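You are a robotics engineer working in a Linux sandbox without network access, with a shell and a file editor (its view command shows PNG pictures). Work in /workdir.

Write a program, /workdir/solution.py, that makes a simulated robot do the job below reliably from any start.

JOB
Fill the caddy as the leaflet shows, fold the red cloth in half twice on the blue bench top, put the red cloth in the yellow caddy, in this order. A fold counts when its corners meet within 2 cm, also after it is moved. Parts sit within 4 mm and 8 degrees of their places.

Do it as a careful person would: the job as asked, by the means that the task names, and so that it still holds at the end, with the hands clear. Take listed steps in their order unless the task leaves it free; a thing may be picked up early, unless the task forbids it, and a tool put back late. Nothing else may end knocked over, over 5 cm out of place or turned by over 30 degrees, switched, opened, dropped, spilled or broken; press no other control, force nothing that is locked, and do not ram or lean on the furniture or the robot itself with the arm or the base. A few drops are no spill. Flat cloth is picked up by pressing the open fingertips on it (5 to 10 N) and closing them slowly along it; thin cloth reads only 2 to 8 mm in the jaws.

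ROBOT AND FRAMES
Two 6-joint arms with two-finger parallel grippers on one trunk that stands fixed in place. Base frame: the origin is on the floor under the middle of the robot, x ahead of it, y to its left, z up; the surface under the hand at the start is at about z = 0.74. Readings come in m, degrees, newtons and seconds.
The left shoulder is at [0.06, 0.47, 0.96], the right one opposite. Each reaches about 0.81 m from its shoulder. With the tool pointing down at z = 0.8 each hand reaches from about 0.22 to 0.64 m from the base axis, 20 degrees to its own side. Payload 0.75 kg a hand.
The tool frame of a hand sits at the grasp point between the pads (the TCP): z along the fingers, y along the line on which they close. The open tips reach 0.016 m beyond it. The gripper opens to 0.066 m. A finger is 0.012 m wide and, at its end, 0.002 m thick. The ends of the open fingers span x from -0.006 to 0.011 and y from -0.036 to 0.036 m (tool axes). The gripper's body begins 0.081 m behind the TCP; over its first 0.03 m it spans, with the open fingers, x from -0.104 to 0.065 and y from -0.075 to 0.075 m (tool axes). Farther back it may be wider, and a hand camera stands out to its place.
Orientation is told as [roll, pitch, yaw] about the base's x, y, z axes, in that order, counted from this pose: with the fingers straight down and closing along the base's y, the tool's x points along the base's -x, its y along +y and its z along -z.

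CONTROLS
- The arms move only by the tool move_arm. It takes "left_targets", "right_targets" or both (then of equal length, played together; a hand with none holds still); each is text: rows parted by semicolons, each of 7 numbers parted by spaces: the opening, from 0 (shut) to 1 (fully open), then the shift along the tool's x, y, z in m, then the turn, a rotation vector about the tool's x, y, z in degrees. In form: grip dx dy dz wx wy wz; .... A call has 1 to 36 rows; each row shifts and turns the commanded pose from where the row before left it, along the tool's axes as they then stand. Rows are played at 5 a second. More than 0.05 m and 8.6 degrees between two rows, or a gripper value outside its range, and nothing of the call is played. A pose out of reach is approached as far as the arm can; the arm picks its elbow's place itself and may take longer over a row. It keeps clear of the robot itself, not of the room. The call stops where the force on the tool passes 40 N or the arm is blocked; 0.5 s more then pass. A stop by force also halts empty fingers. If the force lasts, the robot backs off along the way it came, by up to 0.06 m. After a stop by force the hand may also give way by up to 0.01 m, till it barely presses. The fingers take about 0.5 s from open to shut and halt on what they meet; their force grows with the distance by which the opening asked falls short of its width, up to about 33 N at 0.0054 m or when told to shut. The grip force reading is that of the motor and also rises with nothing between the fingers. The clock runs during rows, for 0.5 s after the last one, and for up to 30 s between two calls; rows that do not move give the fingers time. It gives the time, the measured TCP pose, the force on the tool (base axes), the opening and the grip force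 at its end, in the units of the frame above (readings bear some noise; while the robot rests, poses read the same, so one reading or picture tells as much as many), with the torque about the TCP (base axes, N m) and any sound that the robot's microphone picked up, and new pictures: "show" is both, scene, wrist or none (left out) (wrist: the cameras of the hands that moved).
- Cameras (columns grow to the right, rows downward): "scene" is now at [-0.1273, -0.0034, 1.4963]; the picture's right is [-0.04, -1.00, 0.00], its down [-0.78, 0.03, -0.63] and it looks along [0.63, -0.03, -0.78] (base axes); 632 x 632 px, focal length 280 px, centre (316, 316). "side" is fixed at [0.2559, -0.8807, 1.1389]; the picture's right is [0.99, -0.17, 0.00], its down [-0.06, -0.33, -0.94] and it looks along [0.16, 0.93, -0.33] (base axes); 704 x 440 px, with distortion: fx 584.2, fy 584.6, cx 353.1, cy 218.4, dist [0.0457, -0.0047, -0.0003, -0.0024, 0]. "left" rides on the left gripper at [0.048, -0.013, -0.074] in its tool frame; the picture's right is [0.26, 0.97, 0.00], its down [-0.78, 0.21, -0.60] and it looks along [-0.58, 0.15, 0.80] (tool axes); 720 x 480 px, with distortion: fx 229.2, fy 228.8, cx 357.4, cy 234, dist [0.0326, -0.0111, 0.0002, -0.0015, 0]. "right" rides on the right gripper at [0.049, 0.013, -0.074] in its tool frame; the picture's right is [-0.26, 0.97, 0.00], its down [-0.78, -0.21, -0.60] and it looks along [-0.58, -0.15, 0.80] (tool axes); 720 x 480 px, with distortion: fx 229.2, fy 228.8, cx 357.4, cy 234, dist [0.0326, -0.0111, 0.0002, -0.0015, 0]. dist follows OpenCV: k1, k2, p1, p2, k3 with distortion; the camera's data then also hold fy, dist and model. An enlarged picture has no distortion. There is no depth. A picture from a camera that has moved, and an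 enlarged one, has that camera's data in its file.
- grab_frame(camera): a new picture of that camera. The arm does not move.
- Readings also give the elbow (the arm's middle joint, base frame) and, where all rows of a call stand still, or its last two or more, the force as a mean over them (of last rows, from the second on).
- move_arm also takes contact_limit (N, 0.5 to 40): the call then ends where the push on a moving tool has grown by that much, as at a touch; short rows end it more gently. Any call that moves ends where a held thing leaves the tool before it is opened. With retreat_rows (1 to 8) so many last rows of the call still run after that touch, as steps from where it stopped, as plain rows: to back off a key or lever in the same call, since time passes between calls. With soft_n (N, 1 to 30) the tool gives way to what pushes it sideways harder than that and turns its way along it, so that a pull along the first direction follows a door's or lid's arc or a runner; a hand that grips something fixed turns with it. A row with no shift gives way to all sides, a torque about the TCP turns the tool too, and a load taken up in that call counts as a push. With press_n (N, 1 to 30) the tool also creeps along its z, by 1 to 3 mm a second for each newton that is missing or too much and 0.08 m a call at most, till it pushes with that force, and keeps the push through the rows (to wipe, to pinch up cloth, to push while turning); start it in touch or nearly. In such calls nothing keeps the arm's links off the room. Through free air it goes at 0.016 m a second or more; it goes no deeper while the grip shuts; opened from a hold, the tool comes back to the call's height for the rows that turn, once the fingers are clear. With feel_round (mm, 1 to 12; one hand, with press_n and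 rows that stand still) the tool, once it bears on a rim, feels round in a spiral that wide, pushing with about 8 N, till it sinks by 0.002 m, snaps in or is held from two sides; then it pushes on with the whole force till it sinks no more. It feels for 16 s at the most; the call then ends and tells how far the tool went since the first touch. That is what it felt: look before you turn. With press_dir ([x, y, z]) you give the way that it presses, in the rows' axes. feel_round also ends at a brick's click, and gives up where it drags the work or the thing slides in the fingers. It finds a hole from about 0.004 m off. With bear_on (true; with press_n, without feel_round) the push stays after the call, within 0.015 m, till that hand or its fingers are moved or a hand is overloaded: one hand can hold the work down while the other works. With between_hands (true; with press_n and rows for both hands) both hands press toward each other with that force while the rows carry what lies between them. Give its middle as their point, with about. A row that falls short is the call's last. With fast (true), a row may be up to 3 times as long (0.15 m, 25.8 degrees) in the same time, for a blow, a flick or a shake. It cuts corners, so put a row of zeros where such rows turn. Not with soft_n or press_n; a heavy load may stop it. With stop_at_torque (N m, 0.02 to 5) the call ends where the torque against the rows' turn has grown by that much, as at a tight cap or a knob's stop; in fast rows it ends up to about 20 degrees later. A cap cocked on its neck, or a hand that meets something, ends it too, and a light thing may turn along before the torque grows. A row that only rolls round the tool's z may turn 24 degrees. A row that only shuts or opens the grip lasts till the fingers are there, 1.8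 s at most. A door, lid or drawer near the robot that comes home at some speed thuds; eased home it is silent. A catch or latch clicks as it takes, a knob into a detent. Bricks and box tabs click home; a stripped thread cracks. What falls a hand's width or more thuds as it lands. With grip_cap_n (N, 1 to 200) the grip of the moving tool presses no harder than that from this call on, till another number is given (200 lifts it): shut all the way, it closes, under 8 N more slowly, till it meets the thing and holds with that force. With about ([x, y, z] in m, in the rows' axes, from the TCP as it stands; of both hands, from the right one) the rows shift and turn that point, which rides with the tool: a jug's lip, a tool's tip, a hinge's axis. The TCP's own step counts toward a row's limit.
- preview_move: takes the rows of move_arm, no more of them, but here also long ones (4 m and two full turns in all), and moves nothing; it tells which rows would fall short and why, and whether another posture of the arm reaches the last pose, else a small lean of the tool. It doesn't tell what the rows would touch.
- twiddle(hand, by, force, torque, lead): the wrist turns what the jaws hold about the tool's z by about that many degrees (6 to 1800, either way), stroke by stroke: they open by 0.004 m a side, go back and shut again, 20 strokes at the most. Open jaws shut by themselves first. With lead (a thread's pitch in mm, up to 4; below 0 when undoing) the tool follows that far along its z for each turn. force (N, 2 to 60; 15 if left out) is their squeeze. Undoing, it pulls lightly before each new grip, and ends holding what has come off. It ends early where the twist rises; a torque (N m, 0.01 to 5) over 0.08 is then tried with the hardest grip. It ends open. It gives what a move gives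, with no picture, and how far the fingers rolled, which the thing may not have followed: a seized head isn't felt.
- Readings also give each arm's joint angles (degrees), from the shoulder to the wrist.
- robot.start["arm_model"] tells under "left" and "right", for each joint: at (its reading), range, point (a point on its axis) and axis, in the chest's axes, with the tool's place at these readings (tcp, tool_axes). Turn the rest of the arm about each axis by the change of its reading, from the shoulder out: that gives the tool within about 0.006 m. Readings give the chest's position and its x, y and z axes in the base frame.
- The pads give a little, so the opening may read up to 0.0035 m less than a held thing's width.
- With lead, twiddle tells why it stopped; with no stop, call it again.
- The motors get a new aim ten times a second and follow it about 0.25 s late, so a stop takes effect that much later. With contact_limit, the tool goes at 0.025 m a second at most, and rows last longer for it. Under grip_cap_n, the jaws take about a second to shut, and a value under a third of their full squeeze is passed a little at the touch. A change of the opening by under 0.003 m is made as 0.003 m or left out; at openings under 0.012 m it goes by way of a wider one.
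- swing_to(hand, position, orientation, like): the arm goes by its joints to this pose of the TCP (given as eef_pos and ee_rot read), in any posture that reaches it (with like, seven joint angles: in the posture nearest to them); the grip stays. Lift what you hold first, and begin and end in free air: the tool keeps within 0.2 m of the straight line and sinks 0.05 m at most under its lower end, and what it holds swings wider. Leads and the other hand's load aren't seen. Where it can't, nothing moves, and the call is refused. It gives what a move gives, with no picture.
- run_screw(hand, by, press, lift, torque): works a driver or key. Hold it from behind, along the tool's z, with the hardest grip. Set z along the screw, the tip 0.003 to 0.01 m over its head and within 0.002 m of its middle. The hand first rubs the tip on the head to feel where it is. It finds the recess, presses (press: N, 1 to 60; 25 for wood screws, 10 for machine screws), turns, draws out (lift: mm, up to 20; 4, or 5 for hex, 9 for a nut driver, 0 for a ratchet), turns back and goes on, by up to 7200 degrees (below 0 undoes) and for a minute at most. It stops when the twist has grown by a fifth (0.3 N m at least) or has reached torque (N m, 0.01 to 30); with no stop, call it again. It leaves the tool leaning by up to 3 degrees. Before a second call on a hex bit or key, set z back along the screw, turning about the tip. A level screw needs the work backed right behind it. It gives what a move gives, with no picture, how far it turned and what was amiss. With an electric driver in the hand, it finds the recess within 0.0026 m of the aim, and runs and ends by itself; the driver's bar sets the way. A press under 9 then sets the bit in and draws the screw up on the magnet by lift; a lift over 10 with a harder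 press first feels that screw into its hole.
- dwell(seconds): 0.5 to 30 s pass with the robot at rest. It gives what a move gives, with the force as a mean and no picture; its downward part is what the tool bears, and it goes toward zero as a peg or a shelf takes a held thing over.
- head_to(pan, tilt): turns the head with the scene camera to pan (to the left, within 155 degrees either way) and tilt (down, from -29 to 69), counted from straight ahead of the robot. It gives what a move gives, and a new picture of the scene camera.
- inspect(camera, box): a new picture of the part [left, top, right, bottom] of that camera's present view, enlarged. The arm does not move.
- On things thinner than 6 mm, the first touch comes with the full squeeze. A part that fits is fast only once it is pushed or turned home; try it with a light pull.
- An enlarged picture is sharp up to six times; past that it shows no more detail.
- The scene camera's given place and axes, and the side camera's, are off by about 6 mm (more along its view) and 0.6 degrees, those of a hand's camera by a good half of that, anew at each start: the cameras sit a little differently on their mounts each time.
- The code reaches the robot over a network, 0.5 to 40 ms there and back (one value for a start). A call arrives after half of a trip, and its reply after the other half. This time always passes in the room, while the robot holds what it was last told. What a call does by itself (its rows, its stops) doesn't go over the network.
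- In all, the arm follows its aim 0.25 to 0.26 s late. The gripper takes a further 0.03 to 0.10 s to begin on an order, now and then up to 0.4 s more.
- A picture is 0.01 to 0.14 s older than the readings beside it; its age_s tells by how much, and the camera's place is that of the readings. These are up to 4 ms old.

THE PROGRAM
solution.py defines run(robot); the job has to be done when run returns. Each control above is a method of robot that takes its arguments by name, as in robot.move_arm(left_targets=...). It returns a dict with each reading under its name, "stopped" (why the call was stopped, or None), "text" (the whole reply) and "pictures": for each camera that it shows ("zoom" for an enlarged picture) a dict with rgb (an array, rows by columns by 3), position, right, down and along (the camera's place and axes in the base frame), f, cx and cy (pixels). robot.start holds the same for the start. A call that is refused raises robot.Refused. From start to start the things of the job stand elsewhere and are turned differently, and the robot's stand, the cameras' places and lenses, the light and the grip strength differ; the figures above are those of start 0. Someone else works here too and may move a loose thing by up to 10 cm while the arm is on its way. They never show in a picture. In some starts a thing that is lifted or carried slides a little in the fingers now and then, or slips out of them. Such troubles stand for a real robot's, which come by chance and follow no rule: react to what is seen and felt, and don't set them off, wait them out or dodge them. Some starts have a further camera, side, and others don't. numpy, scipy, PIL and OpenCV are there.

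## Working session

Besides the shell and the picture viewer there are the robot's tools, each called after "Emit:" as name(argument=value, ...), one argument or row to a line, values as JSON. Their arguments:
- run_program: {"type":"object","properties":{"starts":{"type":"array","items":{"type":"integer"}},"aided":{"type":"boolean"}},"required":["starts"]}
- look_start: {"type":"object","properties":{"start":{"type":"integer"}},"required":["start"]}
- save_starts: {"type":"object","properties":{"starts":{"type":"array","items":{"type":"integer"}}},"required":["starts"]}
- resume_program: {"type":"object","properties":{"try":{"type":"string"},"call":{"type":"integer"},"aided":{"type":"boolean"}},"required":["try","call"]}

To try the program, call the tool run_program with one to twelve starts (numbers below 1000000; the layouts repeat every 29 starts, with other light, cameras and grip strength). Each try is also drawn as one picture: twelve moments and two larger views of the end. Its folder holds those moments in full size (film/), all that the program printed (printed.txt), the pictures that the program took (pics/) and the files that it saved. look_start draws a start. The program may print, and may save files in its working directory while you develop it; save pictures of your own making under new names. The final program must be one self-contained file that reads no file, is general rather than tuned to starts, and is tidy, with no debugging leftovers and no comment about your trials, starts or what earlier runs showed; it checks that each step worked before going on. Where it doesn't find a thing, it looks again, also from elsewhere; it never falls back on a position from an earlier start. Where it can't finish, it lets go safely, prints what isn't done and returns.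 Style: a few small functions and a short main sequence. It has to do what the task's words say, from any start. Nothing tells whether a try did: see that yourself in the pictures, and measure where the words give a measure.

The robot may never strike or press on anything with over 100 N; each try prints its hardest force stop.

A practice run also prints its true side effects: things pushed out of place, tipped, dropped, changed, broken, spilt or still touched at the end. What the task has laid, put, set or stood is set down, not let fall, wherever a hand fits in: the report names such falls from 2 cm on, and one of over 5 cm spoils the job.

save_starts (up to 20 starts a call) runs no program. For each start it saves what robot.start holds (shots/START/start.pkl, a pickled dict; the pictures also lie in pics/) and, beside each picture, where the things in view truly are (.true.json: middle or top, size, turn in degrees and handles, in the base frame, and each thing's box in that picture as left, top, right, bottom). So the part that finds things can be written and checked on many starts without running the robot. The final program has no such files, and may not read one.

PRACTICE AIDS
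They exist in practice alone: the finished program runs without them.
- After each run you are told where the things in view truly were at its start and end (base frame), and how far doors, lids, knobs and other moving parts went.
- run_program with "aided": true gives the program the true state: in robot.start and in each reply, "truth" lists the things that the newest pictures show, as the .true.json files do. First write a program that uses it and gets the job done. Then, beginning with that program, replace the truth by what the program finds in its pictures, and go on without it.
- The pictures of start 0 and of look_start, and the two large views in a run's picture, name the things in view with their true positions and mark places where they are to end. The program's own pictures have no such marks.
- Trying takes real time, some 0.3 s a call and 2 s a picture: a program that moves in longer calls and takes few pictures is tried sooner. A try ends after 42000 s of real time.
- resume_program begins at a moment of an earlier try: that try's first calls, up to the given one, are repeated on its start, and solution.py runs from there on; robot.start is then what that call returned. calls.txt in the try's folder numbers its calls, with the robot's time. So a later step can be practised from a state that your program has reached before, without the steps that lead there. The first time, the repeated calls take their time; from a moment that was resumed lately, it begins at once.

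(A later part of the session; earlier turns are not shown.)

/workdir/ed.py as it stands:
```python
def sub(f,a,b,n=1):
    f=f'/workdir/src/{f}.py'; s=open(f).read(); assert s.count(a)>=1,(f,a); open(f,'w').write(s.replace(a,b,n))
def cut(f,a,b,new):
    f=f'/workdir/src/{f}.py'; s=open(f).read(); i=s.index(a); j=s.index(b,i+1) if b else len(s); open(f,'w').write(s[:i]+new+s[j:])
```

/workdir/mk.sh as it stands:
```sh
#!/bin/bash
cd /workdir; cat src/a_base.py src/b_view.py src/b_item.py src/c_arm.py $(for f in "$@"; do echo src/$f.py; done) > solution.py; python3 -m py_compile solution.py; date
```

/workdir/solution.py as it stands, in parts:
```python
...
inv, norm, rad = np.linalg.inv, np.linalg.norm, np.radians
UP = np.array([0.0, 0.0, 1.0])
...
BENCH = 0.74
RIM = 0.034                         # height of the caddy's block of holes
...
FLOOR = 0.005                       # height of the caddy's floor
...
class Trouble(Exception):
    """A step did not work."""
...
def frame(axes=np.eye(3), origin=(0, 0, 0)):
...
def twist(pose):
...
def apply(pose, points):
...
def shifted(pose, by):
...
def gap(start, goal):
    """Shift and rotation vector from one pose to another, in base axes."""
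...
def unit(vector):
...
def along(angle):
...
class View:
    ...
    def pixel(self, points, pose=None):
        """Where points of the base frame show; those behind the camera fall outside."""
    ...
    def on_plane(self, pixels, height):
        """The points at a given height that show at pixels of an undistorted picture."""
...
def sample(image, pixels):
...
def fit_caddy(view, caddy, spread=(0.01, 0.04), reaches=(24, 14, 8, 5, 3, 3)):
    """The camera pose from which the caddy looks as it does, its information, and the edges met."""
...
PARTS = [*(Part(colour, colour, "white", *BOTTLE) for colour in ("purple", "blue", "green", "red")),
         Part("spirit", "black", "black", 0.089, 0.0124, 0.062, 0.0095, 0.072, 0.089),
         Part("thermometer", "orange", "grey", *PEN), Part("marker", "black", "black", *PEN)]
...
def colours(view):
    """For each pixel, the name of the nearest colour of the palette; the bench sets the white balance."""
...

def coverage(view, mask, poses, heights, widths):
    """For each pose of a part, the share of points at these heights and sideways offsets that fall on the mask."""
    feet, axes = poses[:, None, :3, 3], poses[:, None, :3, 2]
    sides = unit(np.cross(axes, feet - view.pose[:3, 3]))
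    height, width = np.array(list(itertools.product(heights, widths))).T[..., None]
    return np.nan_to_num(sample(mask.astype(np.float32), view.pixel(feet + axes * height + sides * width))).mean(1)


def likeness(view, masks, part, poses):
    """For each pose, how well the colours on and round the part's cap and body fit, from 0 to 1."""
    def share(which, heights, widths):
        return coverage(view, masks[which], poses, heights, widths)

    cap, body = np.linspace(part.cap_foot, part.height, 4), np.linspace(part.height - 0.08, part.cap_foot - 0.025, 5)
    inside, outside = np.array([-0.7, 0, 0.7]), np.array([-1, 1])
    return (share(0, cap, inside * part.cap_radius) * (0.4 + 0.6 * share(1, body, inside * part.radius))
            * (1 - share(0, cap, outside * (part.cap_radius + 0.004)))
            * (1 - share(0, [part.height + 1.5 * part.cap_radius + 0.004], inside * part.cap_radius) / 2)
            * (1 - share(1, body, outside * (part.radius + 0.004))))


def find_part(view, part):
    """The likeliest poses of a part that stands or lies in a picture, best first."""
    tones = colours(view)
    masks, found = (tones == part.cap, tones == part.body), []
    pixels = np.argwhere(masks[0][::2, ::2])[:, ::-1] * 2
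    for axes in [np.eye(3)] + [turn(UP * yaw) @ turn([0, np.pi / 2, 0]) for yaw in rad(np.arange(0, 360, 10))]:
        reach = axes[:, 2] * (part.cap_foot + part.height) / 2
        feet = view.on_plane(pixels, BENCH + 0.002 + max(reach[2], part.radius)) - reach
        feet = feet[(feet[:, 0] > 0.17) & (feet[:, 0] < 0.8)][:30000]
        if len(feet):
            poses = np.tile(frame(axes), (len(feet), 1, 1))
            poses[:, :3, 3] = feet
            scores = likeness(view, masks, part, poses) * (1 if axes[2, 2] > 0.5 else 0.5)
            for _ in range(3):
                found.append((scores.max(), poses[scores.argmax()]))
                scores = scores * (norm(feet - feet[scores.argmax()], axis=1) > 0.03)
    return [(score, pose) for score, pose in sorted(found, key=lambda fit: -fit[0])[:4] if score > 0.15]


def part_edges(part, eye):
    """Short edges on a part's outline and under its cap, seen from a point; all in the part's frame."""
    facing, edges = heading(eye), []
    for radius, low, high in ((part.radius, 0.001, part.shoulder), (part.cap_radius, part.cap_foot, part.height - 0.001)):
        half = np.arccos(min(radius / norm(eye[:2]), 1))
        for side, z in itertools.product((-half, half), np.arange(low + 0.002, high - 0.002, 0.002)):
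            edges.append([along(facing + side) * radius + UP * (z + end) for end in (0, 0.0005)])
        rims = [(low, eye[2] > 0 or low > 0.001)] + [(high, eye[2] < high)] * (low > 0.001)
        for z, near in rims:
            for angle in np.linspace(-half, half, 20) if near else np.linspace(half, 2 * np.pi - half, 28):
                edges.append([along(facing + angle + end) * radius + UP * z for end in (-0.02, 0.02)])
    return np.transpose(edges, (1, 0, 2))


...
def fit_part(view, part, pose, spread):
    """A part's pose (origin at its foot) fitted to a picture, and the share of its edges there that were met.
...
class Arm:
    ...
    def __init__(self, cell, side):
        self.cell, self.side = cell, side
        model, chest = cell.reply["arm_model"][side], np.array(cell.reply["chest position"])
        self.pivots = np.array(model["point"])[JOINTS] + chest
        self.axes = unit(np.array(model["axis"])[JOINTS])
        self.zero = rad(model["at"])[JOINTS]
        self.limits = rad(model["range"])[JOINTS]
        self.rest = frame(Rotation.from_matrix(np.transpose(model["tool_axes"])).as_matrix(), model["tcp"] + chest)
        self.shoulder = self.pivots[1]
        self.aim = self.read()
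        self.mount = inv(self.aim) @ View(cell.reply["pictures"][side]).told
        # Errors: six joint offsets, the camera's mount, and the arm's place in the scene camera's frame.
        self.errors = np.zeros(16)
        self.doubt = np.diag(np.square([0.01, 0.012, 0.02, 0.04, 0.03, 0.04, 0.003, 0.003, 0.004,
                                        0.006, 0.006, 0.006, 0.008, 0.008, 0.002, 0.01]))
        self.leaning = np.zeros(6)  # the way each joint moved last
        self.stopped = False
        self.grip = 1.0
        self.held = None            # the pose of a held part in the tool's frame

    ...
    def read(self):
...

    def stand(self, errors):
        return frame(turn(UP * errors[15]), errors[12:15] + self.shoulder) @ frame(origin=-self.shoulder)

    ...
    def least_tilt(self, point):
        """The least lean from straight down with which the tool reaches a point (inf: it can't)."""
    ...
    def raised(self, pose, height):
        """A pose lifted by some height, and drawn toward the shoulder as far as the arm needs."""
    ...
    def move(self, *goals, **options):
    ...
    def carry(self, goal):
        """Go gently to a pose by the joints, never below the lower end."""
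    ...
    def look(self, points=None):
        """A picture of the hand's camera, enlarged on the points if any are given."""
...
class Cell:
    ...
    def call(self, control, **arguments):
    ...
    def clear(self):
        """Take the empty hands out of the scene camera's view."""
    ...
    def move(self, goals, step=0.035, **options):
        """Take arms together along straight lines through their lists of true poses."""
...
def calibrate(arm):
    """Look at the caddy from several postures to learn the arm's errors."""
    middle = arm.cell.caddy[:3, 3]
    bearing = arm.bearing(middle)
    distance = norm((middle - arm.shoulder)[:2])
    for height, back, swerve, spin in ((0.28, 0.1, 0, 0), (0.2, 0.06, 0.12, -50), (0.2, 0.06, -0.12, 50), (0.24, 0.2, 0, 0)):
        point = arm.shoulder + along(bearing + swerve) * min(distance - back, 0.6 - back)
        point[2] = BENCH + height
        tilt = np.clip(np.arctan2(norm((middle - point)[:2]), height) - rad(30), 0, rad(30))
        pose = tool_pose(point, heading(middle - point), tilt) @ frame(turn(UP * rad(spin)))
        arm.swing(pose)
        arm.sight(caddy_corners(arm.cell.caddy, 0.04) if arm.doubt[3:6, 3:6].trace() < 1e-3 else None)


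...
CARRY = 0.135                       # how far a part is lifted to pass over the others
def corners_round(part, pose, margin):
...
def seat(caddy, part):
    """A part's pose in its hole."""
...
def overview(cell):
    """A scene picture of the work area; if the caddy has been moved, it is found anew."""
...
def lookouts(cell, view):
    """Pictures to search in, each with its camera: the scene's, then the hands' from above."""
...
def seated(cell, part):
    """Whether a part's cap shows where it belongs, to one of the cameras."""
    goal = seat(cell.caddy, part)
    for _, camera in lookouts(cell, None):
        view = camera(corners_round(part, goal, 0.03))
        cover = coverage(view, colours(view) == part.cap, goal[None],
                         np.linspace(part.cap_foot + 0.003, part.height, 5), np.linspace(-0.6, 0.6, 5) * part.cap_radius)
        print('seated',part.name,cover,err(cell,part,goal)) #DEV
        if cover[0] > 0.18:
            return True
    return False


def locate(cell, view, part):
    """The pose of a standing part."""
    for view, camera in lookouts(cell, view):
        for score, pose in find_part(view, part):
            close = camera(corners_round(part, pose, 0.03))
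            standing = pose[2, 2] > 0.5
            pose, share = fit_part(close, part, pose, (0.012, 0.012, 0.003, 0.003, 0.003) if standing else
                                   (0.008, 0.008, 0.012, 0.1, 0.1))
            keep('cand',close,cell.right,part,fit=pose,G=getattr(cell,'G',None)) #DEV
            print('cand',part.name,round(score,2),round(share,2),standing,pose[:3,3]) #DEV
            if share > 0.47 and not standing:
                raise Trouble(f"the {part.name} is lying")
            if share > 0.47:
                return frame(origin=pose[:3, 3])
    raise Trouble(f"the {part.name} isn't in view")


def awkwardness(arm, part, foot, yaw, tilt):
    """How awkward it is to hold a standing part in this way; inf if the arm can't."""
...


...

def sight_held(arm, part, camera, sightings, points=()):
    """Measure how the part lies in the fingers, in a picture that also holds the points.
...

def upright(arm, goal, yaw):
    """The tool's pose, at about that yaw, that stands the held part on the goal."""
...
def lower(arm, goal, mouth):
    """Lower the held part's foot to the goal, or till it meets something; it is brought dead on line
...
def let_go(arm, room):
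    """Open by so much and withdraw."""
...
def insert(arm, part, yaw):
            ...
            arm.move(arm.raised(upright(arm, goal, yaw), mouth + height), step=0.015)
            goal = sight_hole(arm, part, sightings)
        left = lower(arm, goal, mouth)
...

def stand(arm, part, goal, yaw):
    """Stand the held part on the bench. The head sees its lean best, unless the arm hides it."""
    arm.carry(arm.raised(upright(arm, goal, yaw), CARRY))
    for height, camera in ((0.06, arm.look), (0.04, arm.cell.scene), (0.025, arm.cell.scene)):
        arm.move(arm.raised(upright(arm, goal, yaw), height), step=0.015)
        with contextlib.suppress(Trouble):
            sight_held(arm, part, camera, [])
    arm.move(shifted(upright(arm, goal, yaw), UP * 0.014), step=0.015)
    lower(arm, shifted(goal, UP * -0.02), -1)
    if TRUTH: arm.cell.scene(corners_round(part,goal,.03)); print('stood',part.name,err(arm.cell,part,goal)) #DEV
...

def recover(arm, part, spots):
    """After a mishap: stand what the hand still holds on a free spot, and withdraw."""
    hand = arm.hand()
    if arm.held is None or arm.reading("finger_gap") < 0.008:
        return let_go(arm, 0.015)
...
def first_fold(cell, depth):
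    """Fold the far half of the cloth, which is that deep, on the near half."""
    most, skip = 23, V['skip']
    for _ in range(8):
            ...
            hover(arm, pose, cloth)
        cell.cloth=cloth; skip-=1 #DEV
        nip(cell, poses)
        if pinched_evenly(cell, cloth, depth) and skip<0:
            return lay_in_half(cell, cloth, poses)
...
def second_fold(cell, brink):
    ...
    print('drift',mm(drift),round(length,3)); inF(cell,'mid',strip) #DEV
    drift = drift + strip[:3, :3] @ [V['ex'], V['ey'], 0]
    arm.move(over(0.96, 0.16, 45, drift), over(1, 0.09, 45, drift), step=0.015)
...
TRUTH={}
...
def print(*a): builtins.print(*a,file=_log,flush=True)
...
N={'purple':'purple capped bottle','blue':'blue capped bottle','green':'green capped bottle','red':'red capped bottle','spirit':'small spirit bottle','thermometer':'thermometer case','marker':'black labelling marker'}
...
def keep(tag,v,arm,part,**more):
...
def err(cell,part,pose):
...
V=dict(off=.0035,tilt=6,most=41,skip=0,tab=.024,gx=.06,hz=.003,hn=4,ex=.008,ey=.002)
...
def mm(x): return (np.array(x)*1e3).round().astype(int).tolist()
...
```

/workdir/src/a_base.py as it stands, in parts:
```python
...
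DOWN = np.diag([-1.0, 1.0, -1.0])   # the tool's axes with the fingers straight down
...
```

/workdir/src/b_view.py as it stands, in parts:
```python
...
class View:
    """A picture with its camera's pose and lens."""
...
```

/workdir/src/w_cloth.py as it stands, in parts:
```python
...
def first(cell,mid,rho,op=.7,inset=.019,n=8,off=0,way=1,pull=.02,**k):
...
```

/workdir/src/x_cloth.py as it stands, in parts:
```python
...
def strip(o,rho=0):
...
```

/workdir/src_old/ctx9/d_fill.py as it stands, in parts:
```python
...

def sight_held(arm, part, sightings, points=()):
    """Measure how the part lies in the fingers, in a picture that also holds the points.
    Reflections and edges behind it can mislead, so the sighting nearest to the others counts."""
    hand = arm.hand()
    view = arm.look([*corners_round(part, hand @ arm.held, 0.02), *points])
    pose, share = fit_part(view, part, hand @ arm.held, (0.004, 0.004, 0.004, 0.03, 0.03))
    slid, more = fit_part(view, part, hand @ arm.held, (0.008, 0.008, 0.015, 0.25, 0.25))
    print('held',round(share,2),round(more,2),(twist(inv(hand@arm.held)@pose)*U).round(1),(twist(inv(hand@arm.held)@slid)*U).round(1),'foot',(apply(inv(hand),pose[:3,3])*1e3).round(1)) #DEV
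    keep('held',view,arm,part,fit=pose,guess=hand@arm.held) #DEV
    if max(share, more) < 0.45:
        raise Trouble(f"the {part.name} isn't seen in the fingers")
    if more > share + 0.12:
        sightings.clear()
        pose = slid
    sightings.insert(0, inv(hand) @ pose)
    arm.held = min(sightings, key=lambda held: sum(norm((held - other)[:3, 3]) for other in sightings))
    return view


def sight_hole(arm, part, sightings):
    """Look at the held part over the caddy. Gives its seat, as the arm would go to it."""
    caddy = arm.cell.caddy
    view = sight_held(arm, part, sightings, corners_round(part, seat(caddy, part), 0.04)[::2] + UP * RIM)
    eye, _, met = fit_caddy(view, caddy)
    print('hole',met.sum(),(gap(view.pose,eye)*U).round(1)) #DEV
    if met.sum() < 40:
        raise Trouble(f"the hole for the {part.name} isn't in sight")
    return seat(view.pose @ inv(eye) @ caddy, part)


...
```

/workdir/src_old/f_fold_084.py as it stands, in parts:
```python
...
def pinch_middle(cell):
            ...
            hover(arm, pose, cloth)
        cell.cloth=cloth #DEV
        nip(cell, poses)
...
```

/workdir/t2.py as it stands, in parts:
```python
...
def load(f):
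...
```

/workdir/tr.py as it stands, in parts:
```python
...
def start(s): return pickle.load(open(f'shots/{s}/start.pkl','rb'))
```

```bash
cd /workdir; mkdir -p src_old/ctx10; cp src/[a-g]_*.py src/x_dev*.py src_old/ctx10/; python3 - <<'E'
from ed import *
sub('c_arm',"""0.04, 0.003, 0.003, 0.004,
                                        0.006, 0.006, 0.006,""","""0.04, 0.0015, 0.0015, 0.003,
                                        0.004, 0.004, 0.004,""")
sub('c_arm',"min(distance - back, 0.6 - back)","(min(distance, 0.74) - back)")
sub('c_arm',"tilt = np.clip(np.arctan2(norm((middle - point)[:2]), height) - rad(30), 0, rad(30))",
 "tilt = max(min(np.arctan2(norm((middle - point)[:2]), height) - rad(22), rad(42)), arm.least_tilt(point + UP * 0.03))")
cut('b_item','def find_part','def part_edges','''def find_part(view, part):
    """The likeliest poses of a standing part in a picture, best first."""
    tones = colours(view)
    masks, cap = (tones == part.cap, tones == part.body), (part.cap_foot + part.height) / 2
    feet = view.on_plane(np.argwhere(masks[0][::2, ::2])[:, ::-1] * 2, BENCH + 0.002 + cap) - UP * cap
    feet = feet[(feet[:, 0] > 0.17) & (feet[:, 0] < 0.8)][:30000]
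    scores = likeness(view, masks, part, feet) if len(feet) else np.zeros(1)
    for _ in range(4):
        if scores.max() > 0.15:
            yield frame(origin=feet[scores.argmax()])
            scores = scores * (norm(feet - feet[scores.argmax()], axis=1) > 0.03)


''')
cut('b_item','def coverage','    cap, body = np','''def coverage(view, mask, feet, heights, widths):
    """For each foot of a standing part, the share of points at these heights and sideways offsets that fall on the mask."""
    sides = unit(np.cross(UP, feet - view.pose[:3, 3]))[:, None]
    height, width = np.array(list(itertools.product(heights, widths))).T[..., None]
    return np.nan_to_num(sample(mask.astype(np.float32), view.pixel(feet[:, None] + UP * height + sides * width))).mean(1)


def likeness(view, masks, part, feet):
    """For each foot, how well the colours on and round the part's cap and body fit, from 0 to 1."""
    def share(which, heights, widths):
        return coverage(view, masks[which], feet, heights, widths)

''')
sub('d_fill',"part.cap, goal[None],","part.cap, goal[None, :3, 3],")
cut('d_fill','def locate','def awkwardness','''def locate(cell, view, part):
    """The pose of a standing part. In its stand a pen may lean; it is then taken as upright under its top."""
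    for view, camera in lookouts(cell, view):
        for guess in find_part(view, part):
            close = camera(corners_round(part, guess, 0.03))
            for lean in (0.003, 0.06):
                pose, share = fit_part(close, part, guess, (0.012, 0.012, 0.003, lean, lean))
                keep('cand',close,cell.right,part,fit=pose,G=getattr(cell,'G',None)) #DEV
                print('cand',part.name,lean,round(share,2),pose[:3,3],pose[:2,2]) #DEV
                if share > 0.47:
                    return frame(origin=apply(pose, UP * part.height) - UP * part.height)
    raise Trouble(f"the {part.name} isn't seen standing anywhere")


''')
cut('d_fill','def sight_held','def upright','''def sight_held(arm, part, sightings, points=()):
    """Measure how the part lies in the fingers, in a picture that also holds the points.
    Reflections and edges behind it can mislead, so the sighting nearest to the others counts."""
    hand = arm.hand()
    view = arm.look([*corners_round(part, hand @ arm.held, 0.02), *points])
    pose, share = fit_part(view, part, hand @ arm.held, (0.004, 0.004, 0.004, 0.03, 0.03))
    slid, more = fit_part(view, part, hand @ arm.held, (0.008, 0.008, 0.02, 0.25, 0.25))
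    print('held',TRUTH.get(N[part.name],{}).get('tilt'),round(share,2),round(more,2),(twist(inv(hand@arm.held)@pose)*U).round(1),(twist(inv(hand@arm.held)@slid)*U).round(1),'foot',(apply(inv(hand),pose[:3,3])*1e3).round(1),'cap',(apply(inv(hand)@pose,UP*part.grip)*1e3).round(1)) #DEV
    keep('held',view,arm,part,fit=pose,guess=hand@arm.held) #DEV
    if max(share, more) < 0.45:
        raise Trouble(f"the {part.name} isn't seen in the fingers")
    if more > share + 0.12:
        sightings.clear()
        pose = slid
    sightings.insert(0, inv(hand) @ pose)
    arm.held = min(sightings, key=lambda held: sum(norm((held - other)[:3, 3]) for other in sightings))
    return view


def sight_hole(arm, part, goal, sightings):
    """Look at the held part over the caddy. Gives its seat as the arm would go to it, if enough of the caddy shows."""
    caddy = arm.cell.caddy
    view = sight_held(arm, part, sightings, corners_round(part, seat(caddy, part), 0.04)[::2] + UP * RIM)
    eye, _, met = fit_caddy(view, caddy)
    print('hole',met.sum(),(gap(view.pose,eye)*U).round(1),((seat(view.pose @ inv(eye) @ caddy, part)-goal)[:3,3]*1e3).round(1)) #DEV
    return seat(view.pose @ inv(eye) @ caddy, part) if met.sum() >= 20 else goal


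''')
sub('d_fill',"goal = sight_hole(arm, part, sightings)","goal = sight_hole(arm, part, goal, sightings)")
cut('d_fill','def stand','    arm.move(shifted(upright(arm, goal, yaw), UP * 0.014)','''def stand(arm, part, goal, yaw):
    """Stand the held part on the bench."""
    arm.carry(arm.raised(upright(arm, goal, yaw), CARRY))
    sightings = [arm.held]
    for height in (0.06, 0.03):
        arm.move(arm.raised(upright(arm, goal, yaw), height), step=0.015)
        with contextlib.suppress(Trouble):
            sight_held(arm, part, sightings)
''')
sub('d_fill','''            recover(arm, part, spots)
        view = overview(cell)
        if direct and seated(cell, part):''','''            recover(arm, part, spots)
            direct = False
        view = overview(cell)
        if direct and seated(cell, part):''')
sub('f_fold',"most, skip = 23, V['skip']","most = 23")
sub('f_fold',"cell.cloth=cloth; skip-=1 #DEV","cell.cloth=cloth #DEV")
sub('f_fold'," and skip<0:",":")
sub('f_fold',"[V['ex'], V['ey'], 0]","[0.008, 0.002, 0]")
E
cat > strip.py <<'E'
# strip.py: build the final, self-contained solution.py
import re,subprocess
s=''.join(open(f'/workdir/src/{n}.py').read().rstrip('\n')+'\n\n\n' for n in 'a_base b_view b_item c_arm d_fill e_haul f_fold g_main'.split())
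s='\n'.join(l for l in s.split('\n') if '#DEV' not in l).rstrip('\n')+'\n'
open('/workdir/solution.py','w').write(s); compile(s,'s','exec')
print(len(s.split('\n')),'lines; longest',max(map(len,s.split('\n'))),'; leftovers',re.findall(r"\b(?:V\[|TRUTH|keep\(|say\(|mm\()",s))
E
cat > src/i1.py <<'E'
# experiment: feel_round after a deliberate miss
def insert(arm, part, yaw):
    goal, mouth = seat(arm.cell.caddy, part), RIM - FLOOR
    arm.carry(arm.raised(upright(arm, goal, yaw), CARRY))
    for attempt in range(4):
        sightings = [arm.held]
        for height in (0.055, 0.035 - 0.004 * attempt, 0.012):
            arm.move(arm.raised(upright(arm, goal, yaw), mouth + height), step=0.015)
            goal = sight_hole(arm, part, goal, sightings)
        w=(PARTS.index(part)+int(arm.cell.robot.start['left_joint angles'][0]*10))%4*90
        off=along(yaw+rad(w))*.0025*(attempt==0)
        left = lower(arm, shifted(goal,off), mouth)
        print('left',part.name,round(left*1e3,1),w)
        if left>.012 and attempt==0:
            r=arm.cell.call('move_arm',**{arm.side+'_targets':'0 0 0 0 0 0 0;0 0 0 0 0 0 0'},press_n=5,feel_round=4,press_dir=(-arm.hand()[2,:3]).tolist())
            print('FEEL',part.name,w,r['stopped'],mm((arm.hand()@arm.held)[:3,3]-goal[:3,3]))
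            arm.look(corners_round(part,goal,.04)); print('FEELT',err(arm.cell,part,goal))
            left=((arm.hand()@arm.held)[:3,3]-goal[:3,3])[2]
            arm.aim,arm.stopped=arm.read(),True
            if left<.025: left=lower(arm,goal,mouth); print('left2',left)
        if left < 0.012:
            return let_go(arm, 0.011)
        arm.move(arm.raised(arm.hand(), 0.03), step=0.01)
    raise Trouble(f"the {part.name} doesn't go into its hole")
def fold(cell): raise Trouble('END')
E
./mk.sh d_fill e_haul f_fold x_dev x_dev2 g_main i1
```

```text
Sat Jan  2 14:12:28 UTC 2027
```

Emit:
run_program(
  starts=[58,63,68,71],
  aided=true,
)

```text
start 58: the program ran to its end; ended at 433 s after 353 calls; force stops 0; side effects: none; picture: runs/095_start58/film.png
truly, at the start (base frame, m): red capped bottle middle [0.466, -0.406, 0.782], turned 95.0 degrees; green capped bottle middle [0.276, -0.023, 0.782], turned 20.0 degrees; blue capped bottle middle [0.278, -0.134, 0.782], turned -75.0 degrees; purple capped bottle middle [0.255, -0.233, 0.782], turned -173.0 degrees; small spirit bottle middle [0.432, -0.023, 0.785], turned -126.0 degrees; thermometer case middle [0.602, 0.0, 0.807], turned -98.0 degrees; black labelling marker middle [0.609, 0.048, 0.807], turned -98.0 degrees; red cloth middle [0.384, 0.258, 0.741], its own corners [[0.206, 0.435, 0.741], [0.256, 0.056, 0.742], [0.553, 0.086, 0.741], [0.503, 0.465, 0.741]], 100% lying open; blue bench top top [0.56, 0.105, 0.74], turned -90.0 degrees; yellow caddy top [0.455, -0.172, 0.745], turned -90.0 degrees; yellow caddy middle [0.455, -0.2, 0.757], turned -90.0 degrees; pen stand middle [0.606, 0.024, 0.755], turned -98.0 degrees
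truly, at the end (base frame, m): red capped bottle middle [0.356, -0.3, 0.787], turned 113.0 degrees; green capped bottle middle [0.403, -0.3, 0.787], turned -7.0 degrees; blue capped bottle middle [0.449, -0.301, 0.787], turned -116.0 degrees; purple capped bottle middle [0.498, -0.299, 0.787], turned 156.0 degrees; small spirit bottle middle [0.534, -0.299, 0.789], turned -114.0 degrees; thermometer case middle [0.564, -0.283, 0.807], turned 179.0 degrees; black labelling marker middle [0.563, -0.318, 0.808], turned -140.0 degrees; red cloth middle [0.384, 0.258, 0.741], its own corners [[0.206, 0.435, 0.741], [0.256, 0.056, 0.742], [0.553, 0.086, 0.741], [0.503, 0.465, 0.741]], 100% lying open; blue bench top top [0.56, 0.105, 0.74], turned -90.0 degrees; yellow caddy top [0.455, -0.172, 0.745], turned -90.0 degrees; blue cool pack middle [0.31, -0.905, 0.748], turned -6.0 degrees

start 63: the program ran to its end; ended at 353 s after 301 calls; force stops 0; side effects: none; picture: runs/095_start63/film.png
truly, at the start (base frame, m): red capped bottle middle [0.425, -0.064, 0.782], turned -15.0 degrees; green capped bottle middle [0.255, -0.274, 0.782], turned 129.0 degrees; blue capped bottle middle [0.324, -0.402, 0.782], turned 24.0 degrees; purple capped bottle middle [0.341, -0.031, 0.782], turned 10.0 degrees; small spirit bottle middle [0.258, -0.141, 0.785], turned -146.0 degrees; thermometer case middle [0.545, -0.059, 0.807], turned -55.0 degrees; black labelling marker middle [0.518, -0.02, 0.807], turned -55.0 degrees; red cloth middle [0.401, 0.272, 0.741], its own corners [[0.262, 0.482, 0.741], [0.234, 0.1, 0.742], [0.531, 0.069, 0.741], [0.559, 0.45, 0.741]], 100% lying open; blue bench top top [0.56, 0.105, 0.74], turned -90.0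 degrees; yellow caddy top [0.507, -0.285, 0.745], turned 81.0 degrees; yellow caddy middle [0.511, -0.257, 0.757], turned 81.0 degrees; pen stand middle [0.531, -0.039, 0.755], turned -55.0 degrees
truly, at the end (base frame, m): red capped bottle middle [0.624, -0.174, 0.787], turned -17.0 degrees; green capped bottle middle [0.58, -0.167, 0.787], turned 137.0 degrees; blue capped bottle middle [0.531, -0.159, 0.787], turned 73.0 degrees; purple capped bottle middle [0.486, -0.152, 0.787], turned -11.0 degrees; small spirit bottle middle [0.449, -0.146, 0.789], turned -167.0 degrees; thermometer case middle [0.417, -0.159, 0.807], turned -60.0 degrees; black labelling marker middle [0.421, -0.125, 0.807], turned -57.0 degrees; red cloth middle [0.401, 0.272, 0.741], its own corners [[0.262, 0.482, 0.741], [0.234, 0.1, 0.742], [0.531, 0.069, 0.741], [0.559, 0.45, 0.741]], 100% lying open; blue bench top top [0.56, 0.105, 0.74], turned -90.0 degrees; yellow caddy top [0.507, -0.285, 0.745], turned 81.0 degrees; blue cool pack middle [0.31, -0.905, 0.748], turned -6.0 degrees

start 68: the program ran to its end; ended at 338 s after 284 calls; force stops 0; side effects: none; picture: runs/095_start68/film.png
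truly, at the start (base frame, m): red capped bottle middle [0.289, -0.432, 0.782], turned -123.0 degrees; green capped bottle middle [0.248, -0.049, 0.782], turned 91.0 degrees; blue capped bottle middle [0.25, -0.113, 0.782], turned 57.0 degrees; purple capped bottle middle [0.268, -0.302, 0.782], turned 114.0 degrees; small spirit bottle middle [0.303, -0.028, 0.785], turned 63.0 degrees; thermometer case middle [0.599, -0.004, 0.807], turned -94.0 degrees; black labelling marker middle [0.602, 0.044, 0.807], turned -94.0 degrees; red cloth middle [0.41, 0.204, 0.741], its own corners [[0.246, 0.395, 0.741], [0.266, 0.012, 0.742], [0.565, 0.019, 0.741], [0.545, 0.401, 0.741]], 100% lying open; blue bench top top [0.56, 0.105, 0.74], turned -90.0 degrees; yellow caddy top [0.455, -0.172, 0.745], turned -90.0 degrees; yellow caddy middle [0.455, -0.2, 0.757], turned -90.0 degrees; pen stand middle [0.601, 0.02, 0.755], turned -94.0 degrees
truly, at the end (base frame, m): red capped bottle middle [0.356, -0.299, 0.787], turned -102.0 degrees; green capped bottle middle [0.403, -0.301, 0.787], turned 49.0 degrees; blue capped bottle middle [0.451, -0.301, 0.787], turned 17.0 degrees; purple capped bottle middle [0.498, -0.301, 0.787], turned 95.0 degrees; small spirit bottle middle [0.534, -0.301, 0.789], turned 74.0 degrees; thermometer case middle [0.245, -0.131, 0.748], turned 121.0 degrees; black labelling marker middle [0.602, 0.044, 0.807], turned -94.0 degrees; red cloth middle [0.41, 0.204, 0.741], its own corners [[0.246, 0.395, 0.741], [0.266, 0.012, 0.742], [0.565, 0.019, 0.741], [0.545, 0.401, 0.741]], 100% lying open; blue bench top top [0.56, 0.105, 0.74], turned -90.0 degrees; yellow caddy top [0.455, -0.172, 0.745], turned -90.0 degrees; blue cool pack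 middle [0.31, -0.905, 0.748], turned -6.0 degrees

start 71: the program ran to its end; ended at 13 s after 8 calls; force stops 0; side effects: none; picture: runs/095_start71/film.png
truly, at the start (base frame, m): red capped bottle middle [0.283, -0.189, 0.782], turned -89.0 degrees; green capped bottle middle [0.312, -0.008, 0.782], turned -150.0 degrees; blue capped bottle middle [0.361, -0.354, 0.782], turned -113.0 degrees; purple capped bottle middle [0.32, -0.129, 0.782], turned 176.0 degrees; small spirit bottle middle [0.489, 0.02, 0.785], turned 104.0 degrees; thermometer case middle [0.65, 0.046, 0.807], turned -92.0 degrees; black labelling marker middle [0.651, 0.094, 0.807], turned -92.0 degrees; red cloth middle [0.447, 0.284, 0.741], its own corners [[0.285, 0.476, 0.741], [0.302, 0.094, 0.742], [0.6, 0.098, 0.741], [0.583, 0.479, 0.741]], 100% lying open; blue bench top top [0.61, 0.155, 0.74], turned -90.0 degrees; yellow caddy top [0.505, -0.122, 0.745], turned -90.0 degrees; yellow caddy middle [0.505, -0.15, 0.757], turned -90.0 degrees; pen stand middle [0.651, 0.07, 0.755], turned -92.0 degrees
truly, at the end (base frame, m): red capped bottle middle [0.283, -0.189, 0.782], turned -89.0 degrees; green capped bottle middle [0.312, -0.008, 0.782], turned -150.0 degrees; blue capped bottle middle [0.361, -0.354, 0.782], turned -113.0 degrees; purple capped bottle middle [0.32, -0.129, 0.782], turned 176.0 degrees; small spirit bottle middle [0.489, 0.02, 0.785], turned 104.0 degrees; thermometer case middle [0.65, 0.046, 0.807], turned -92.0 degrees; black labelling marker middle [0.651, 0.094, 0.807], turned -92.0 degrees; red cloth middle [0.447, 0.284, 0.741], its own corners [[0.285, 0.476, 0.741], [0.302, 0.094, 0.742], [0.6, 0.098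, 0.741], [0.583, 0.479, 0.741]], 100% lying open; blue bench top top [0.61, 0.155, 0.74], turned -90.0 degrees; yellow caddy top [0.505, -0.122, 0.745], turned -90.0 degrees; yellow caddy middle [0.505, -0.15, 0.757], turned -90.0 degrees; pen stand middle [0.651, 0.07, 0.755], turned -92.0 degrees; blue cool pack middle [0.36, -0.855, 0.748], turned -6.0 degrees
```

```bash
cd /workdir; tail -12 runs/095_start71/log.txt | cut -c1-160; for d in runs/095_*; do echo $d;  grep -m4 '^calib left' $d/log.txt | sed 's/calib left //; s/\[//; s/\]//' | awk '{printf "%d:(%.0f %.0f %.0f) ",$1,$2,$3,$4}'; echo; grep '^left\|^FEEL\|^TEXT\|STOP\|again\|^stood' $d/log.txt | sed 's/array//; s/  */ /g' | cut -c1-210; done
```

```text
  File "solution.py", line 651, in swing
    angles = self.posture(goal)
  File "solution.py", line 644, in posture
    angles = self.motors(goal, np.array([-side * bearing, 0.4, 1.3, 0, 1.2, -side * spin]))
  File "solution.py", line 522, in motors
    return self.solve(inv(self.stand(self.errors)) @ goal, near + self.errors[:6]) - self.errors[:6]
           ~~~~~~~~~~^^^^^^^^^^^^^^^^^^^^^^^^^^^^^^^^^^^^^^^^^^^^^^^^^^^^^^^^^^^^^
  File "solution.py", line 499, in solve
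    raise Trouble(f"the {self.side} hand can't reach {goal[:3, 3].round(2)}")
<run_path>.Trouble: the left hand can't reach [ 0.51 -0.04  0.94]

Stopped, because the left hand can't reach [ 0.51 -0.04  0.94]. Not done: fill the caddy, fold the cloth, put the cloth in the caddy, check it all.
runs/095_start58
218:(5 -0 -1) 290:(-0 3 -2) 243:(1 -0 2) 244:(2 1 1) 
left purple 25.8 270
STOP 62.8 stopped in row 2 (right hand): it sank and bears again, or is held from two sides; the commanded pose is now the measured one
TEXT 62.8 the right tool went since the first touch: [-0.0019, -0.0006, -0.0265]
FEEL purple 270 stopped in row 2 (right hand): it sank and bears again, or is held from two sides; the commanded pose is now the measured one [-4, -2, 0]
FEELT (([-0. , -0.3, -0.3]), -158, 3)
left2 -0.00027509850727502894
left blue 26.9 0
STOP 105.9 stopped in row 2 (right hand): it sank and bears again, or is held from two sides; the commanded pose is now the measured one
TEXT 105.9 the right tool went since the first touch: [0.0021, -0.0005, -0.0269]
FEEL blue 0 stopped in row 2 (right hand): it sank and bears again, or is held from two sides; the commanded pose is now the measured one [5, 1, 0]
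FEELT (([-2.9, -1.2, -1.3]), 115, 5)
left2 0.00010708128918868187
left green 25.7 90
TEXT 159.4 the right tool went since the first touch: [-0.0018, 0.0025, 0.0006]
FEEL green 90 None [-2, 2, -1]
FEELT (([ 1.4, -2.1, -0.5]), 6, 3)
left2 -0.0005500687090452816
left red 0.5 180
left spirit 28.6 270
STOP 246.6 stopped in row 2 (right hand): it sank and bears again, or is held from two sides; the commanded pose is now the measured one
TEXT 246.6 the right tool went since the first touch: [-0.0016, -0.0015, -0.0277]
FEEL spirit 270 stopped in row 2 (right hand): it sank and bears again, or is held from two sides; the commanded pose is now the measured one [0, -1, 1]
FEELT (([-1.7, 1.6, -0.9]), 113, 3)
left2 0.0007876898181834457
stood thermometer (([-5.4, -0.1, -0.5]), -152, 2)
left thermometer 30.8 0
STOP 328.1 stopped in row 2 (right hand): it sank and bears again, or is held from two sides; the commanded pose is now the measured one
TEXT 328.1 the right tool went since the first touch: [0.0017, -0.0056, -0.0085]
FEEL thermometer 0 stopped in row 2 (right hand): it sank and bears again, or is held from two sides; the commanded pose is now the measured one [5, -6, 22]
FEELT (([ -6. , 1.3, -29.7]), 180, 2)
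left2 0.02228586946331479
left thermometer 1.9 0
stood marker (([-3.4, 1.9, -0.5]), -150, 1)
left marker 31.3 90
STOP 422.7 stopped in row 2 (right hand): it sank and bears again, or is held from two sides; the commanded pose is now the measured one
TEXT 422.7 the right tool went since the first touch: [0.0025, 0.0004, -0.0285]
FEEL marker 90 stopped in row 2 (right hand): it sank and bears again, or is held from two sides; the commanded pose is now the measured one [2, 2, 3]
FEELT (([-2.6, -2.4, -1.9]), 140, 2)
left2 0.002631311847249407
runs/095_start63
259:(18 -3 -1) 265:(-1 -2 -2) 297:(2 -2 2) 281:(-0 -1 -0) 
left purple 0.9 0
left blue -0.2 90
left green 27.2 180
TEXT 144.5 the right tool went since the first touch: [0.0005, 0.0004, -0.0005]
FEEL green 180 None [2, 1, -1]
FEELT (([-0.2, -0.4, -1.6]), 34, 0)
left2 -0.0006932143664115653
left red 28.9 270
STOP 191.3 stopped in row 2 (right hand): it sank and bears again, or is held from two sides; the commanded pose is now the measured one
TEXT 191.3 the right tool went since the first touch: [0.0031, 0.0039, -0.0193]
FEEL red 270 stopped in row 2 (right hand): it sank and bears again, or is held from two sides; the commanded pose is now the measured one [7, 5, 10]
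FEELT (([ -2.7, -1.7, -11.7]), -172, 6)
left2 0.009659872940789516
left spirit -0.6 0
left thermometer 29.7 90
TEXT 286.7 the right tool went since the first touch: [-0.0047, 0.0017, -0.0041]
FEEL thermometer 90 None [-3, 6, 26]
FEELT (([ 2.3, -2.9, -28.8]), -130, 2)
left thermometer 0.9 90
left marker 0.8 180
runs/095_start68
212:(0 -9 5) 190:(-2 8 11) 258:(-6 -10 0) 239:(0 1 -5) 
left purple -0.2 180
left blue 27.0 270
STOP 121.3 stopped in row 2 (right hand): it sank and bears again, or is held from two sides; the commanded pose is now the measured one
TEXT 121.3 the right tool went since the first touch: [0.0012, 0.0043, -0.0283]
FEEL blue 270 stopped in row 2 (right hand): it sank and bears again, or is held from two sides; the commanded pose is now the measured one [4, 3, -1]
FEELT (([-4. , -0.5, 0.1]), -16, 3)
left2 -0.0012991393778954974
left green 27.4 0
STOP 162.7 stopped in row 2 (right hand): it sank and bears again, or is held from two sides; the commanded pose is now the measured one
TEXT 162.7 the right tool went since the first touch: [0.003, 0.0028, -0.0247]
FEEL green 0 stopped in row 2 (right hand): it sank and bears again, or is held from two sides; the commanded pose is now the measured one [6, 6, 3]
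FEELT (([-4. , -1.7, -3.2]), -49, 7)
left2 0.00252946567796164
left red 26.4 90
STOP 200.3 stopped in row 2 (right hand): it sank and bears again, or is held from two sides; the commanded pose is now the measured one
TEXT 200.3 the right tool went since the first touch: [-0.0028, -0.0004, -0.027]
FEEL red 90 stopped in row 2 (right hand): it sank and bears again, or is held from two sides; the commanded pose is now the measured one [-4, 0, 0]
FEELT (([-0.2, -0.2, 0.6]), 101, 2)
left2 -1.7856123721515793e-05
left spirit 28.4 180
TEXT 261.5 the right tool went since the first touch: [-0.0019, -0.0092, -0.0021]
FEEL spirit 180 None [-2, -9, 26]
FEELT (([ 3.6, 7.3, -30.2]), -74, 5)
left spirit 0.1 180
stood thermometer (([ 4.6, -4.7, -23.5]), -167, 10)
runs/095_start71
208:(-1 6 0) 
```

```bash
cd /workdir; sed -n '/loc thermometer/,$p' runs/095_start68/log.txt | sed 's/array//; s/  */ /g' | cut -c1-170 | head -30; python3 t29.py '095_start68:take,held:therm:0;3'; python3 - <<'E'
import cv2,glob,numpy as np
fs=sorted(glob.glob('/workdir/runs/095_start68/pics/*.png'))
fs=[f for f in fs if 'left' in f or 'zoom' in f][2:6]
a=cv2.imread('/workdir/v/a.png'); a=np.hstack([a,a[:,:400]*0])
ims=np.hstack([cv2.resize(cv2.imread(f),(400,267)) for f in fs])
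cv2.imwrite('/workdir/v/a.png',np.vstack([a,ims]))
E
```

```text
loc thermometer [ 0.607 -0.005 0.744] (([ 3.3, 3.5, -0.8]), -176, 0)
plan right [ 0.28 -0.12 0.74] [44. 40. 30.]
take thermometer right 0.8 [-7.2 -6.4 0.2 -0.1 -0.1 -0. ]
shut r t 293.6 [ 0.6 -0.01 0.859] [-0.3 0.4 -0. 0.2 0.1 -0.2] F [-10.5, -9.7, 1.0] gap 0.0146 21.5
held 1 0.76 0.77 [ 0.2 -0.1 -0.7 0.3 1. 0. ] [-1.1 -0.8 -0.8 -0.2 1.9 0. ] foot [81.1 -1.4 82.6] cap [ 1.1 -2.7 1.4]
held 2 0.77 0.56 [ 0.2 0. 0.4 0.2 -0.5 0. ] [21.5 14.5 -0.4 5.8 -8.6 0.1] foot [80.7 -1.5 82.4] cap [ 1.4 -2.6 0.5]
 low [ 0. -0.4 28.6] 0.002 1.3 [-0.2, 2.1, 3.9]
 low [-0.8 1.2 25.6] 0.002 0.6 [-0.3, 2.3, 4.5]
 low [ 1. -0.8 24.3] 0.002 0.2 [1.8, 0.5, 3.2]
 low [ 0.7 -0.9 21.6] 0.002 0.0 [-0.7, 0.6, 3.3]
 low [ 0.9 1.1 19.8] 0.002 2.6 [-1.0, -0.1, 9.5]
 low [-2. 2.2 42.4] 0.002 10.2 [1.1, 0.1, 4.0]
stood thermometer (([ 4.6, -4.7, -23.5]), -167, 10)
over 177 0.3
cand thermometer 0.003 0.18 [0.599 0.248 0.743] [ 0.002 -0.001]
cand thermometer 0.06 0.23 [0.61 0.247 0.745] [-0.051 0.014]
cand thermometer 0.003 0.37 [ 0.759 -0.519 0.74 ] [-0.002 -0.002]
cand thermometer 0.06 0.43 [ 0.763 -0.522 0.741] [-0.054 0.046]
cand thermometer 0.003 0.28 [ 0.493 -0.279 0.745] [ 0.002 -0.003]
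cand thermometer 0.06 0.29 [ 0.506 -0.276 0.742] [-0.072 -0.042]
cand thermometer 0.003 0.0 [ 0.555 -0.746 0.744] [ 0.001 -0.002]
cand thermometer 0.06 0.04 [ 0.537 -0.752 0.739] [0.031 0.038]
cand thermometer 0.003 0.22 [ 0.332 -0.278 0.741] [-0.002 -0.003]
cand thermometer 0.06 0.22 [ 0.337 -0.282 0.743] [-0.062 0.036]
cand thermometer 0.003 0.1 [ 0.588 -1.303 0.745] [-0. 0.002]
cand thermometer 0.06 0.1 [ 0.588 -1.304 0.745] [0.003 0.06 ]
cand thermometer 0.003 0.21 [ 0.216 -0.489 0.74 ] [-0.002 -0.002]
cand thermometer 0.06 0.22 [ 0.216 -0.488 0.742] [-0. 0.003]
cand thermometer 0.003 0.01 [ 0.499 -0.643 0.744] [-0. 0.001]
cand thermometer 0.06 0.01 [ 0.504 -0.642 0.741] [-0.042 -0.049]
```

View /workdir/v/a.png

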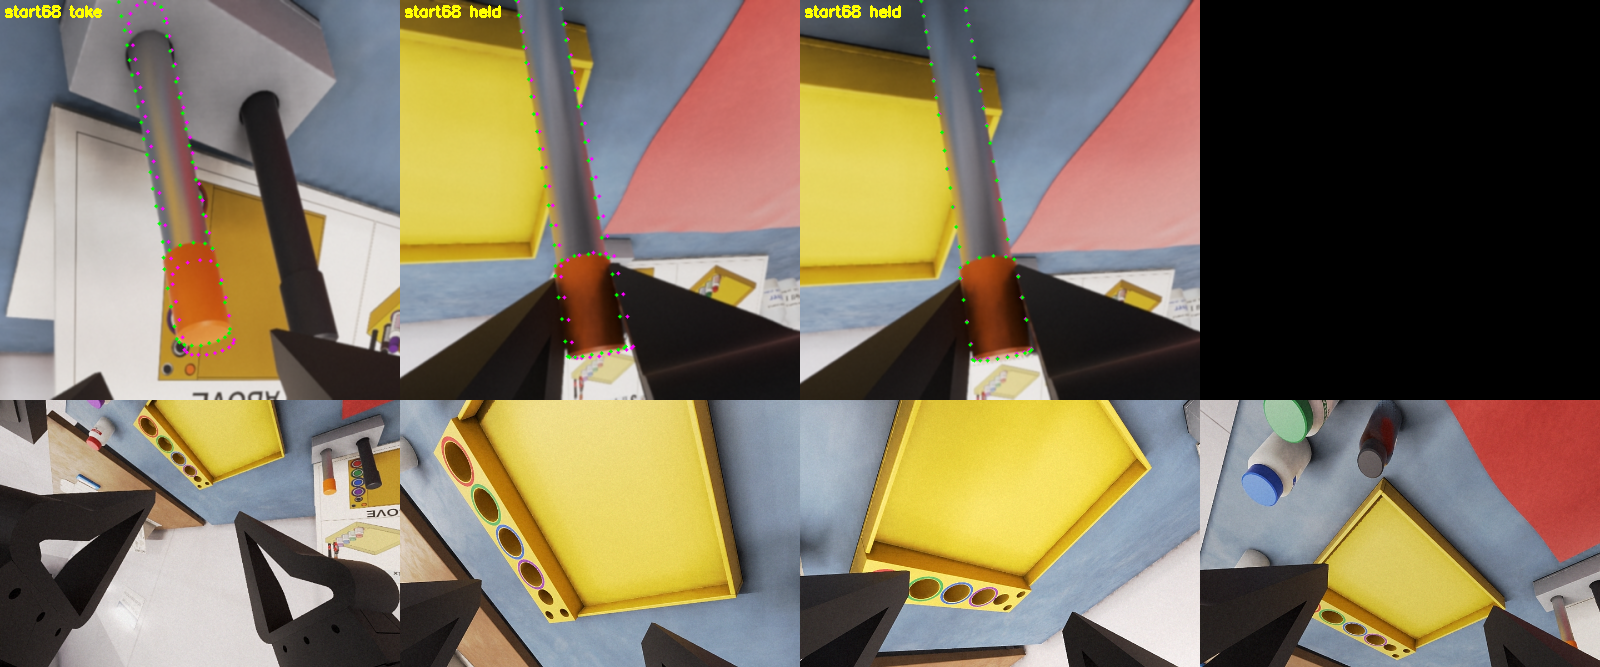

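```bash
cd /workdir; for d in runs/095_*; do grep -h '^take\|^shut\|^held' $d/log.txt | sed 's/  */ /g; s/\[ /[/g' | awk '/^take/{t=$2" "$3" "$4" "$5" "$6" "$7} /^shut/{g=$(NF-1); n=1} /^held/{if(n){n=0; i=index($0,"cap"); print t,g,substr($0,i)}}'; done | column -c 200
```

```text
bash: column: command not found
```

```bash
cd /workdir; cat > gr.sh <<'E'
for d in runs/$1_*; do grep -h '^take\|^shut\|^held' $d/log.txt | sed 's/  */ /g; s/\[ /[/g' | awk '/^take/{t=substr($2,1,3)" "substr($3,1,1)" "$4" "$5" "$6" "$7} /^shut/{g=$(NF-1); n=1} /^held/{if(n){n=0; i=index($0,"cap"); print t,g,substr($0,i+4)}}'; done
E
bash gr.sh 095 | paste - -
```

```text
pur r 0.95 [2.4 0.4 -4.6 0.0262 [0.9 -2. -2.5]	blu r 0.98 [2.3 0.1 -4.6 0.0259 [0.4 -1.9 -2.5]
gre r 0.96 [3. -0.5 -4.4 0.0255 [0.8 -2.1 -1.8]	red r 1.0 [-1.3 -1.3 -1.5 0.0255 [1.2 -1.9 -2.1]
spi r 0.7 [2.3 -1.3 -0.8 0.0185 [-1.1 -1.9 -1.4]	the r 0.8 [-9.6 -7.9 10.1 0.0143 [0.8 -1.5 1.5]
the r 0.92 [2.4 -1.7 0.1 0.0147 [-0.1 -1.6 1.6]	mar l 0.66 [-5.9 -0.4 4.1 0.0119 [5.1 0.1 -3.7]
mar r 0.88 [0.8 -0.6 1. 0.0147 [0. -1.5 -0.9]	pur r 0.94 [-1.1 2. 0.9 0.0255 [0.7 -1.2 -3.9]
blu r 0.95 [-1.3 1.1 0.5 0.0255 [0.1 -1.2 -1.8]	gre r 1.0 [-1.6 2.7 0.8 0.0255 [0.8 -1.2 -2.2]
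red r 0.95 [1. 1.8 -1.8 0.0255 [3.3 -1.4 -1. ]	spi r 0.71 [-0.9 2.1 0.8 0.0181 [0.6 -1.2 -3. ]
the r 0.77 [-3.1 0.1 3. 0.0144 [3.1 -0.7 -0.4]	mar r 0.72 [-4.5 1.8 5.2 0.0144 [3.8 -0.8 -1.2]
pur r 1.0 [3. -0.4 -3.6 0.0257 [2.7 -3.3 -2.7]	blu r 0.96 [3.8 -0.1 -1.2 0.0259 [1.2 -3.6 -6.2]
gre r 1.0 [5.1 -0.1 -0.7 0.0262 [1.7 -2.9 -3.4]	red r 0.94 [-1.9 2.1 -0.9 0.0258 [2.3 -3.4 -1.5]
spi r 0.79 [6.6 -2.1 -4.7 0.0179 [1.6 -3.4 -3.1]	the r 0.8 [-7.2 -6.4 0.2 0.0146 [1.1 -2.7 1.4]
```

```bash
cd /workdir; ls shots | tr '\n' ' '; python3 - <<'E'
import pickle,glob,cv2,numpy as np
exec(open('src/a_base.py').read()); exec(open('src/b_view.py').read())
ims=[]
for s in (0,5,10):
    r=pickle.load(open(f'shots/{s}/start.pkl','rb'))
    row=[]
    for side in ('left','right'):
        v=View(r['pictures'][side]); H=frame(Rotation.from_euler('xyz',r[side+'_ee_rot'],degrees=True).as_matrix()@DOWN,r[side+'_eef_pos'])
        im=cv2.resize(r['pictures'][side]['rgb'][130:290,220:500,::-1],None,fx=2.8,fy=2.8,interpolation=cv2.INTER_CUBIC)
        im=(255*(im/255)**.6).astype(np.uint8)
        for x in (-.006,.011):
          for y in (-.033,.033):
            p=(v.pixel(apply(H,[x,y,.016]))+.5-[220,130])*2.8; cv2.circle(im,tuple(p.astype(int).tolist()),3,(0,255,0),-1)
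        row.append(im)
    ims.append(np.hstack(row))
cv2.imwrite('v/a.png',np.vstack(ims[:2]))
E
```

```text
0 1 10 11 12 13 14 15 16 17 18 19 2 20 21 22 23 24 25 26 27 28 29 3 30 31 32 33 34 35 36 37 38 39 4 5 6 7 8 9 
```

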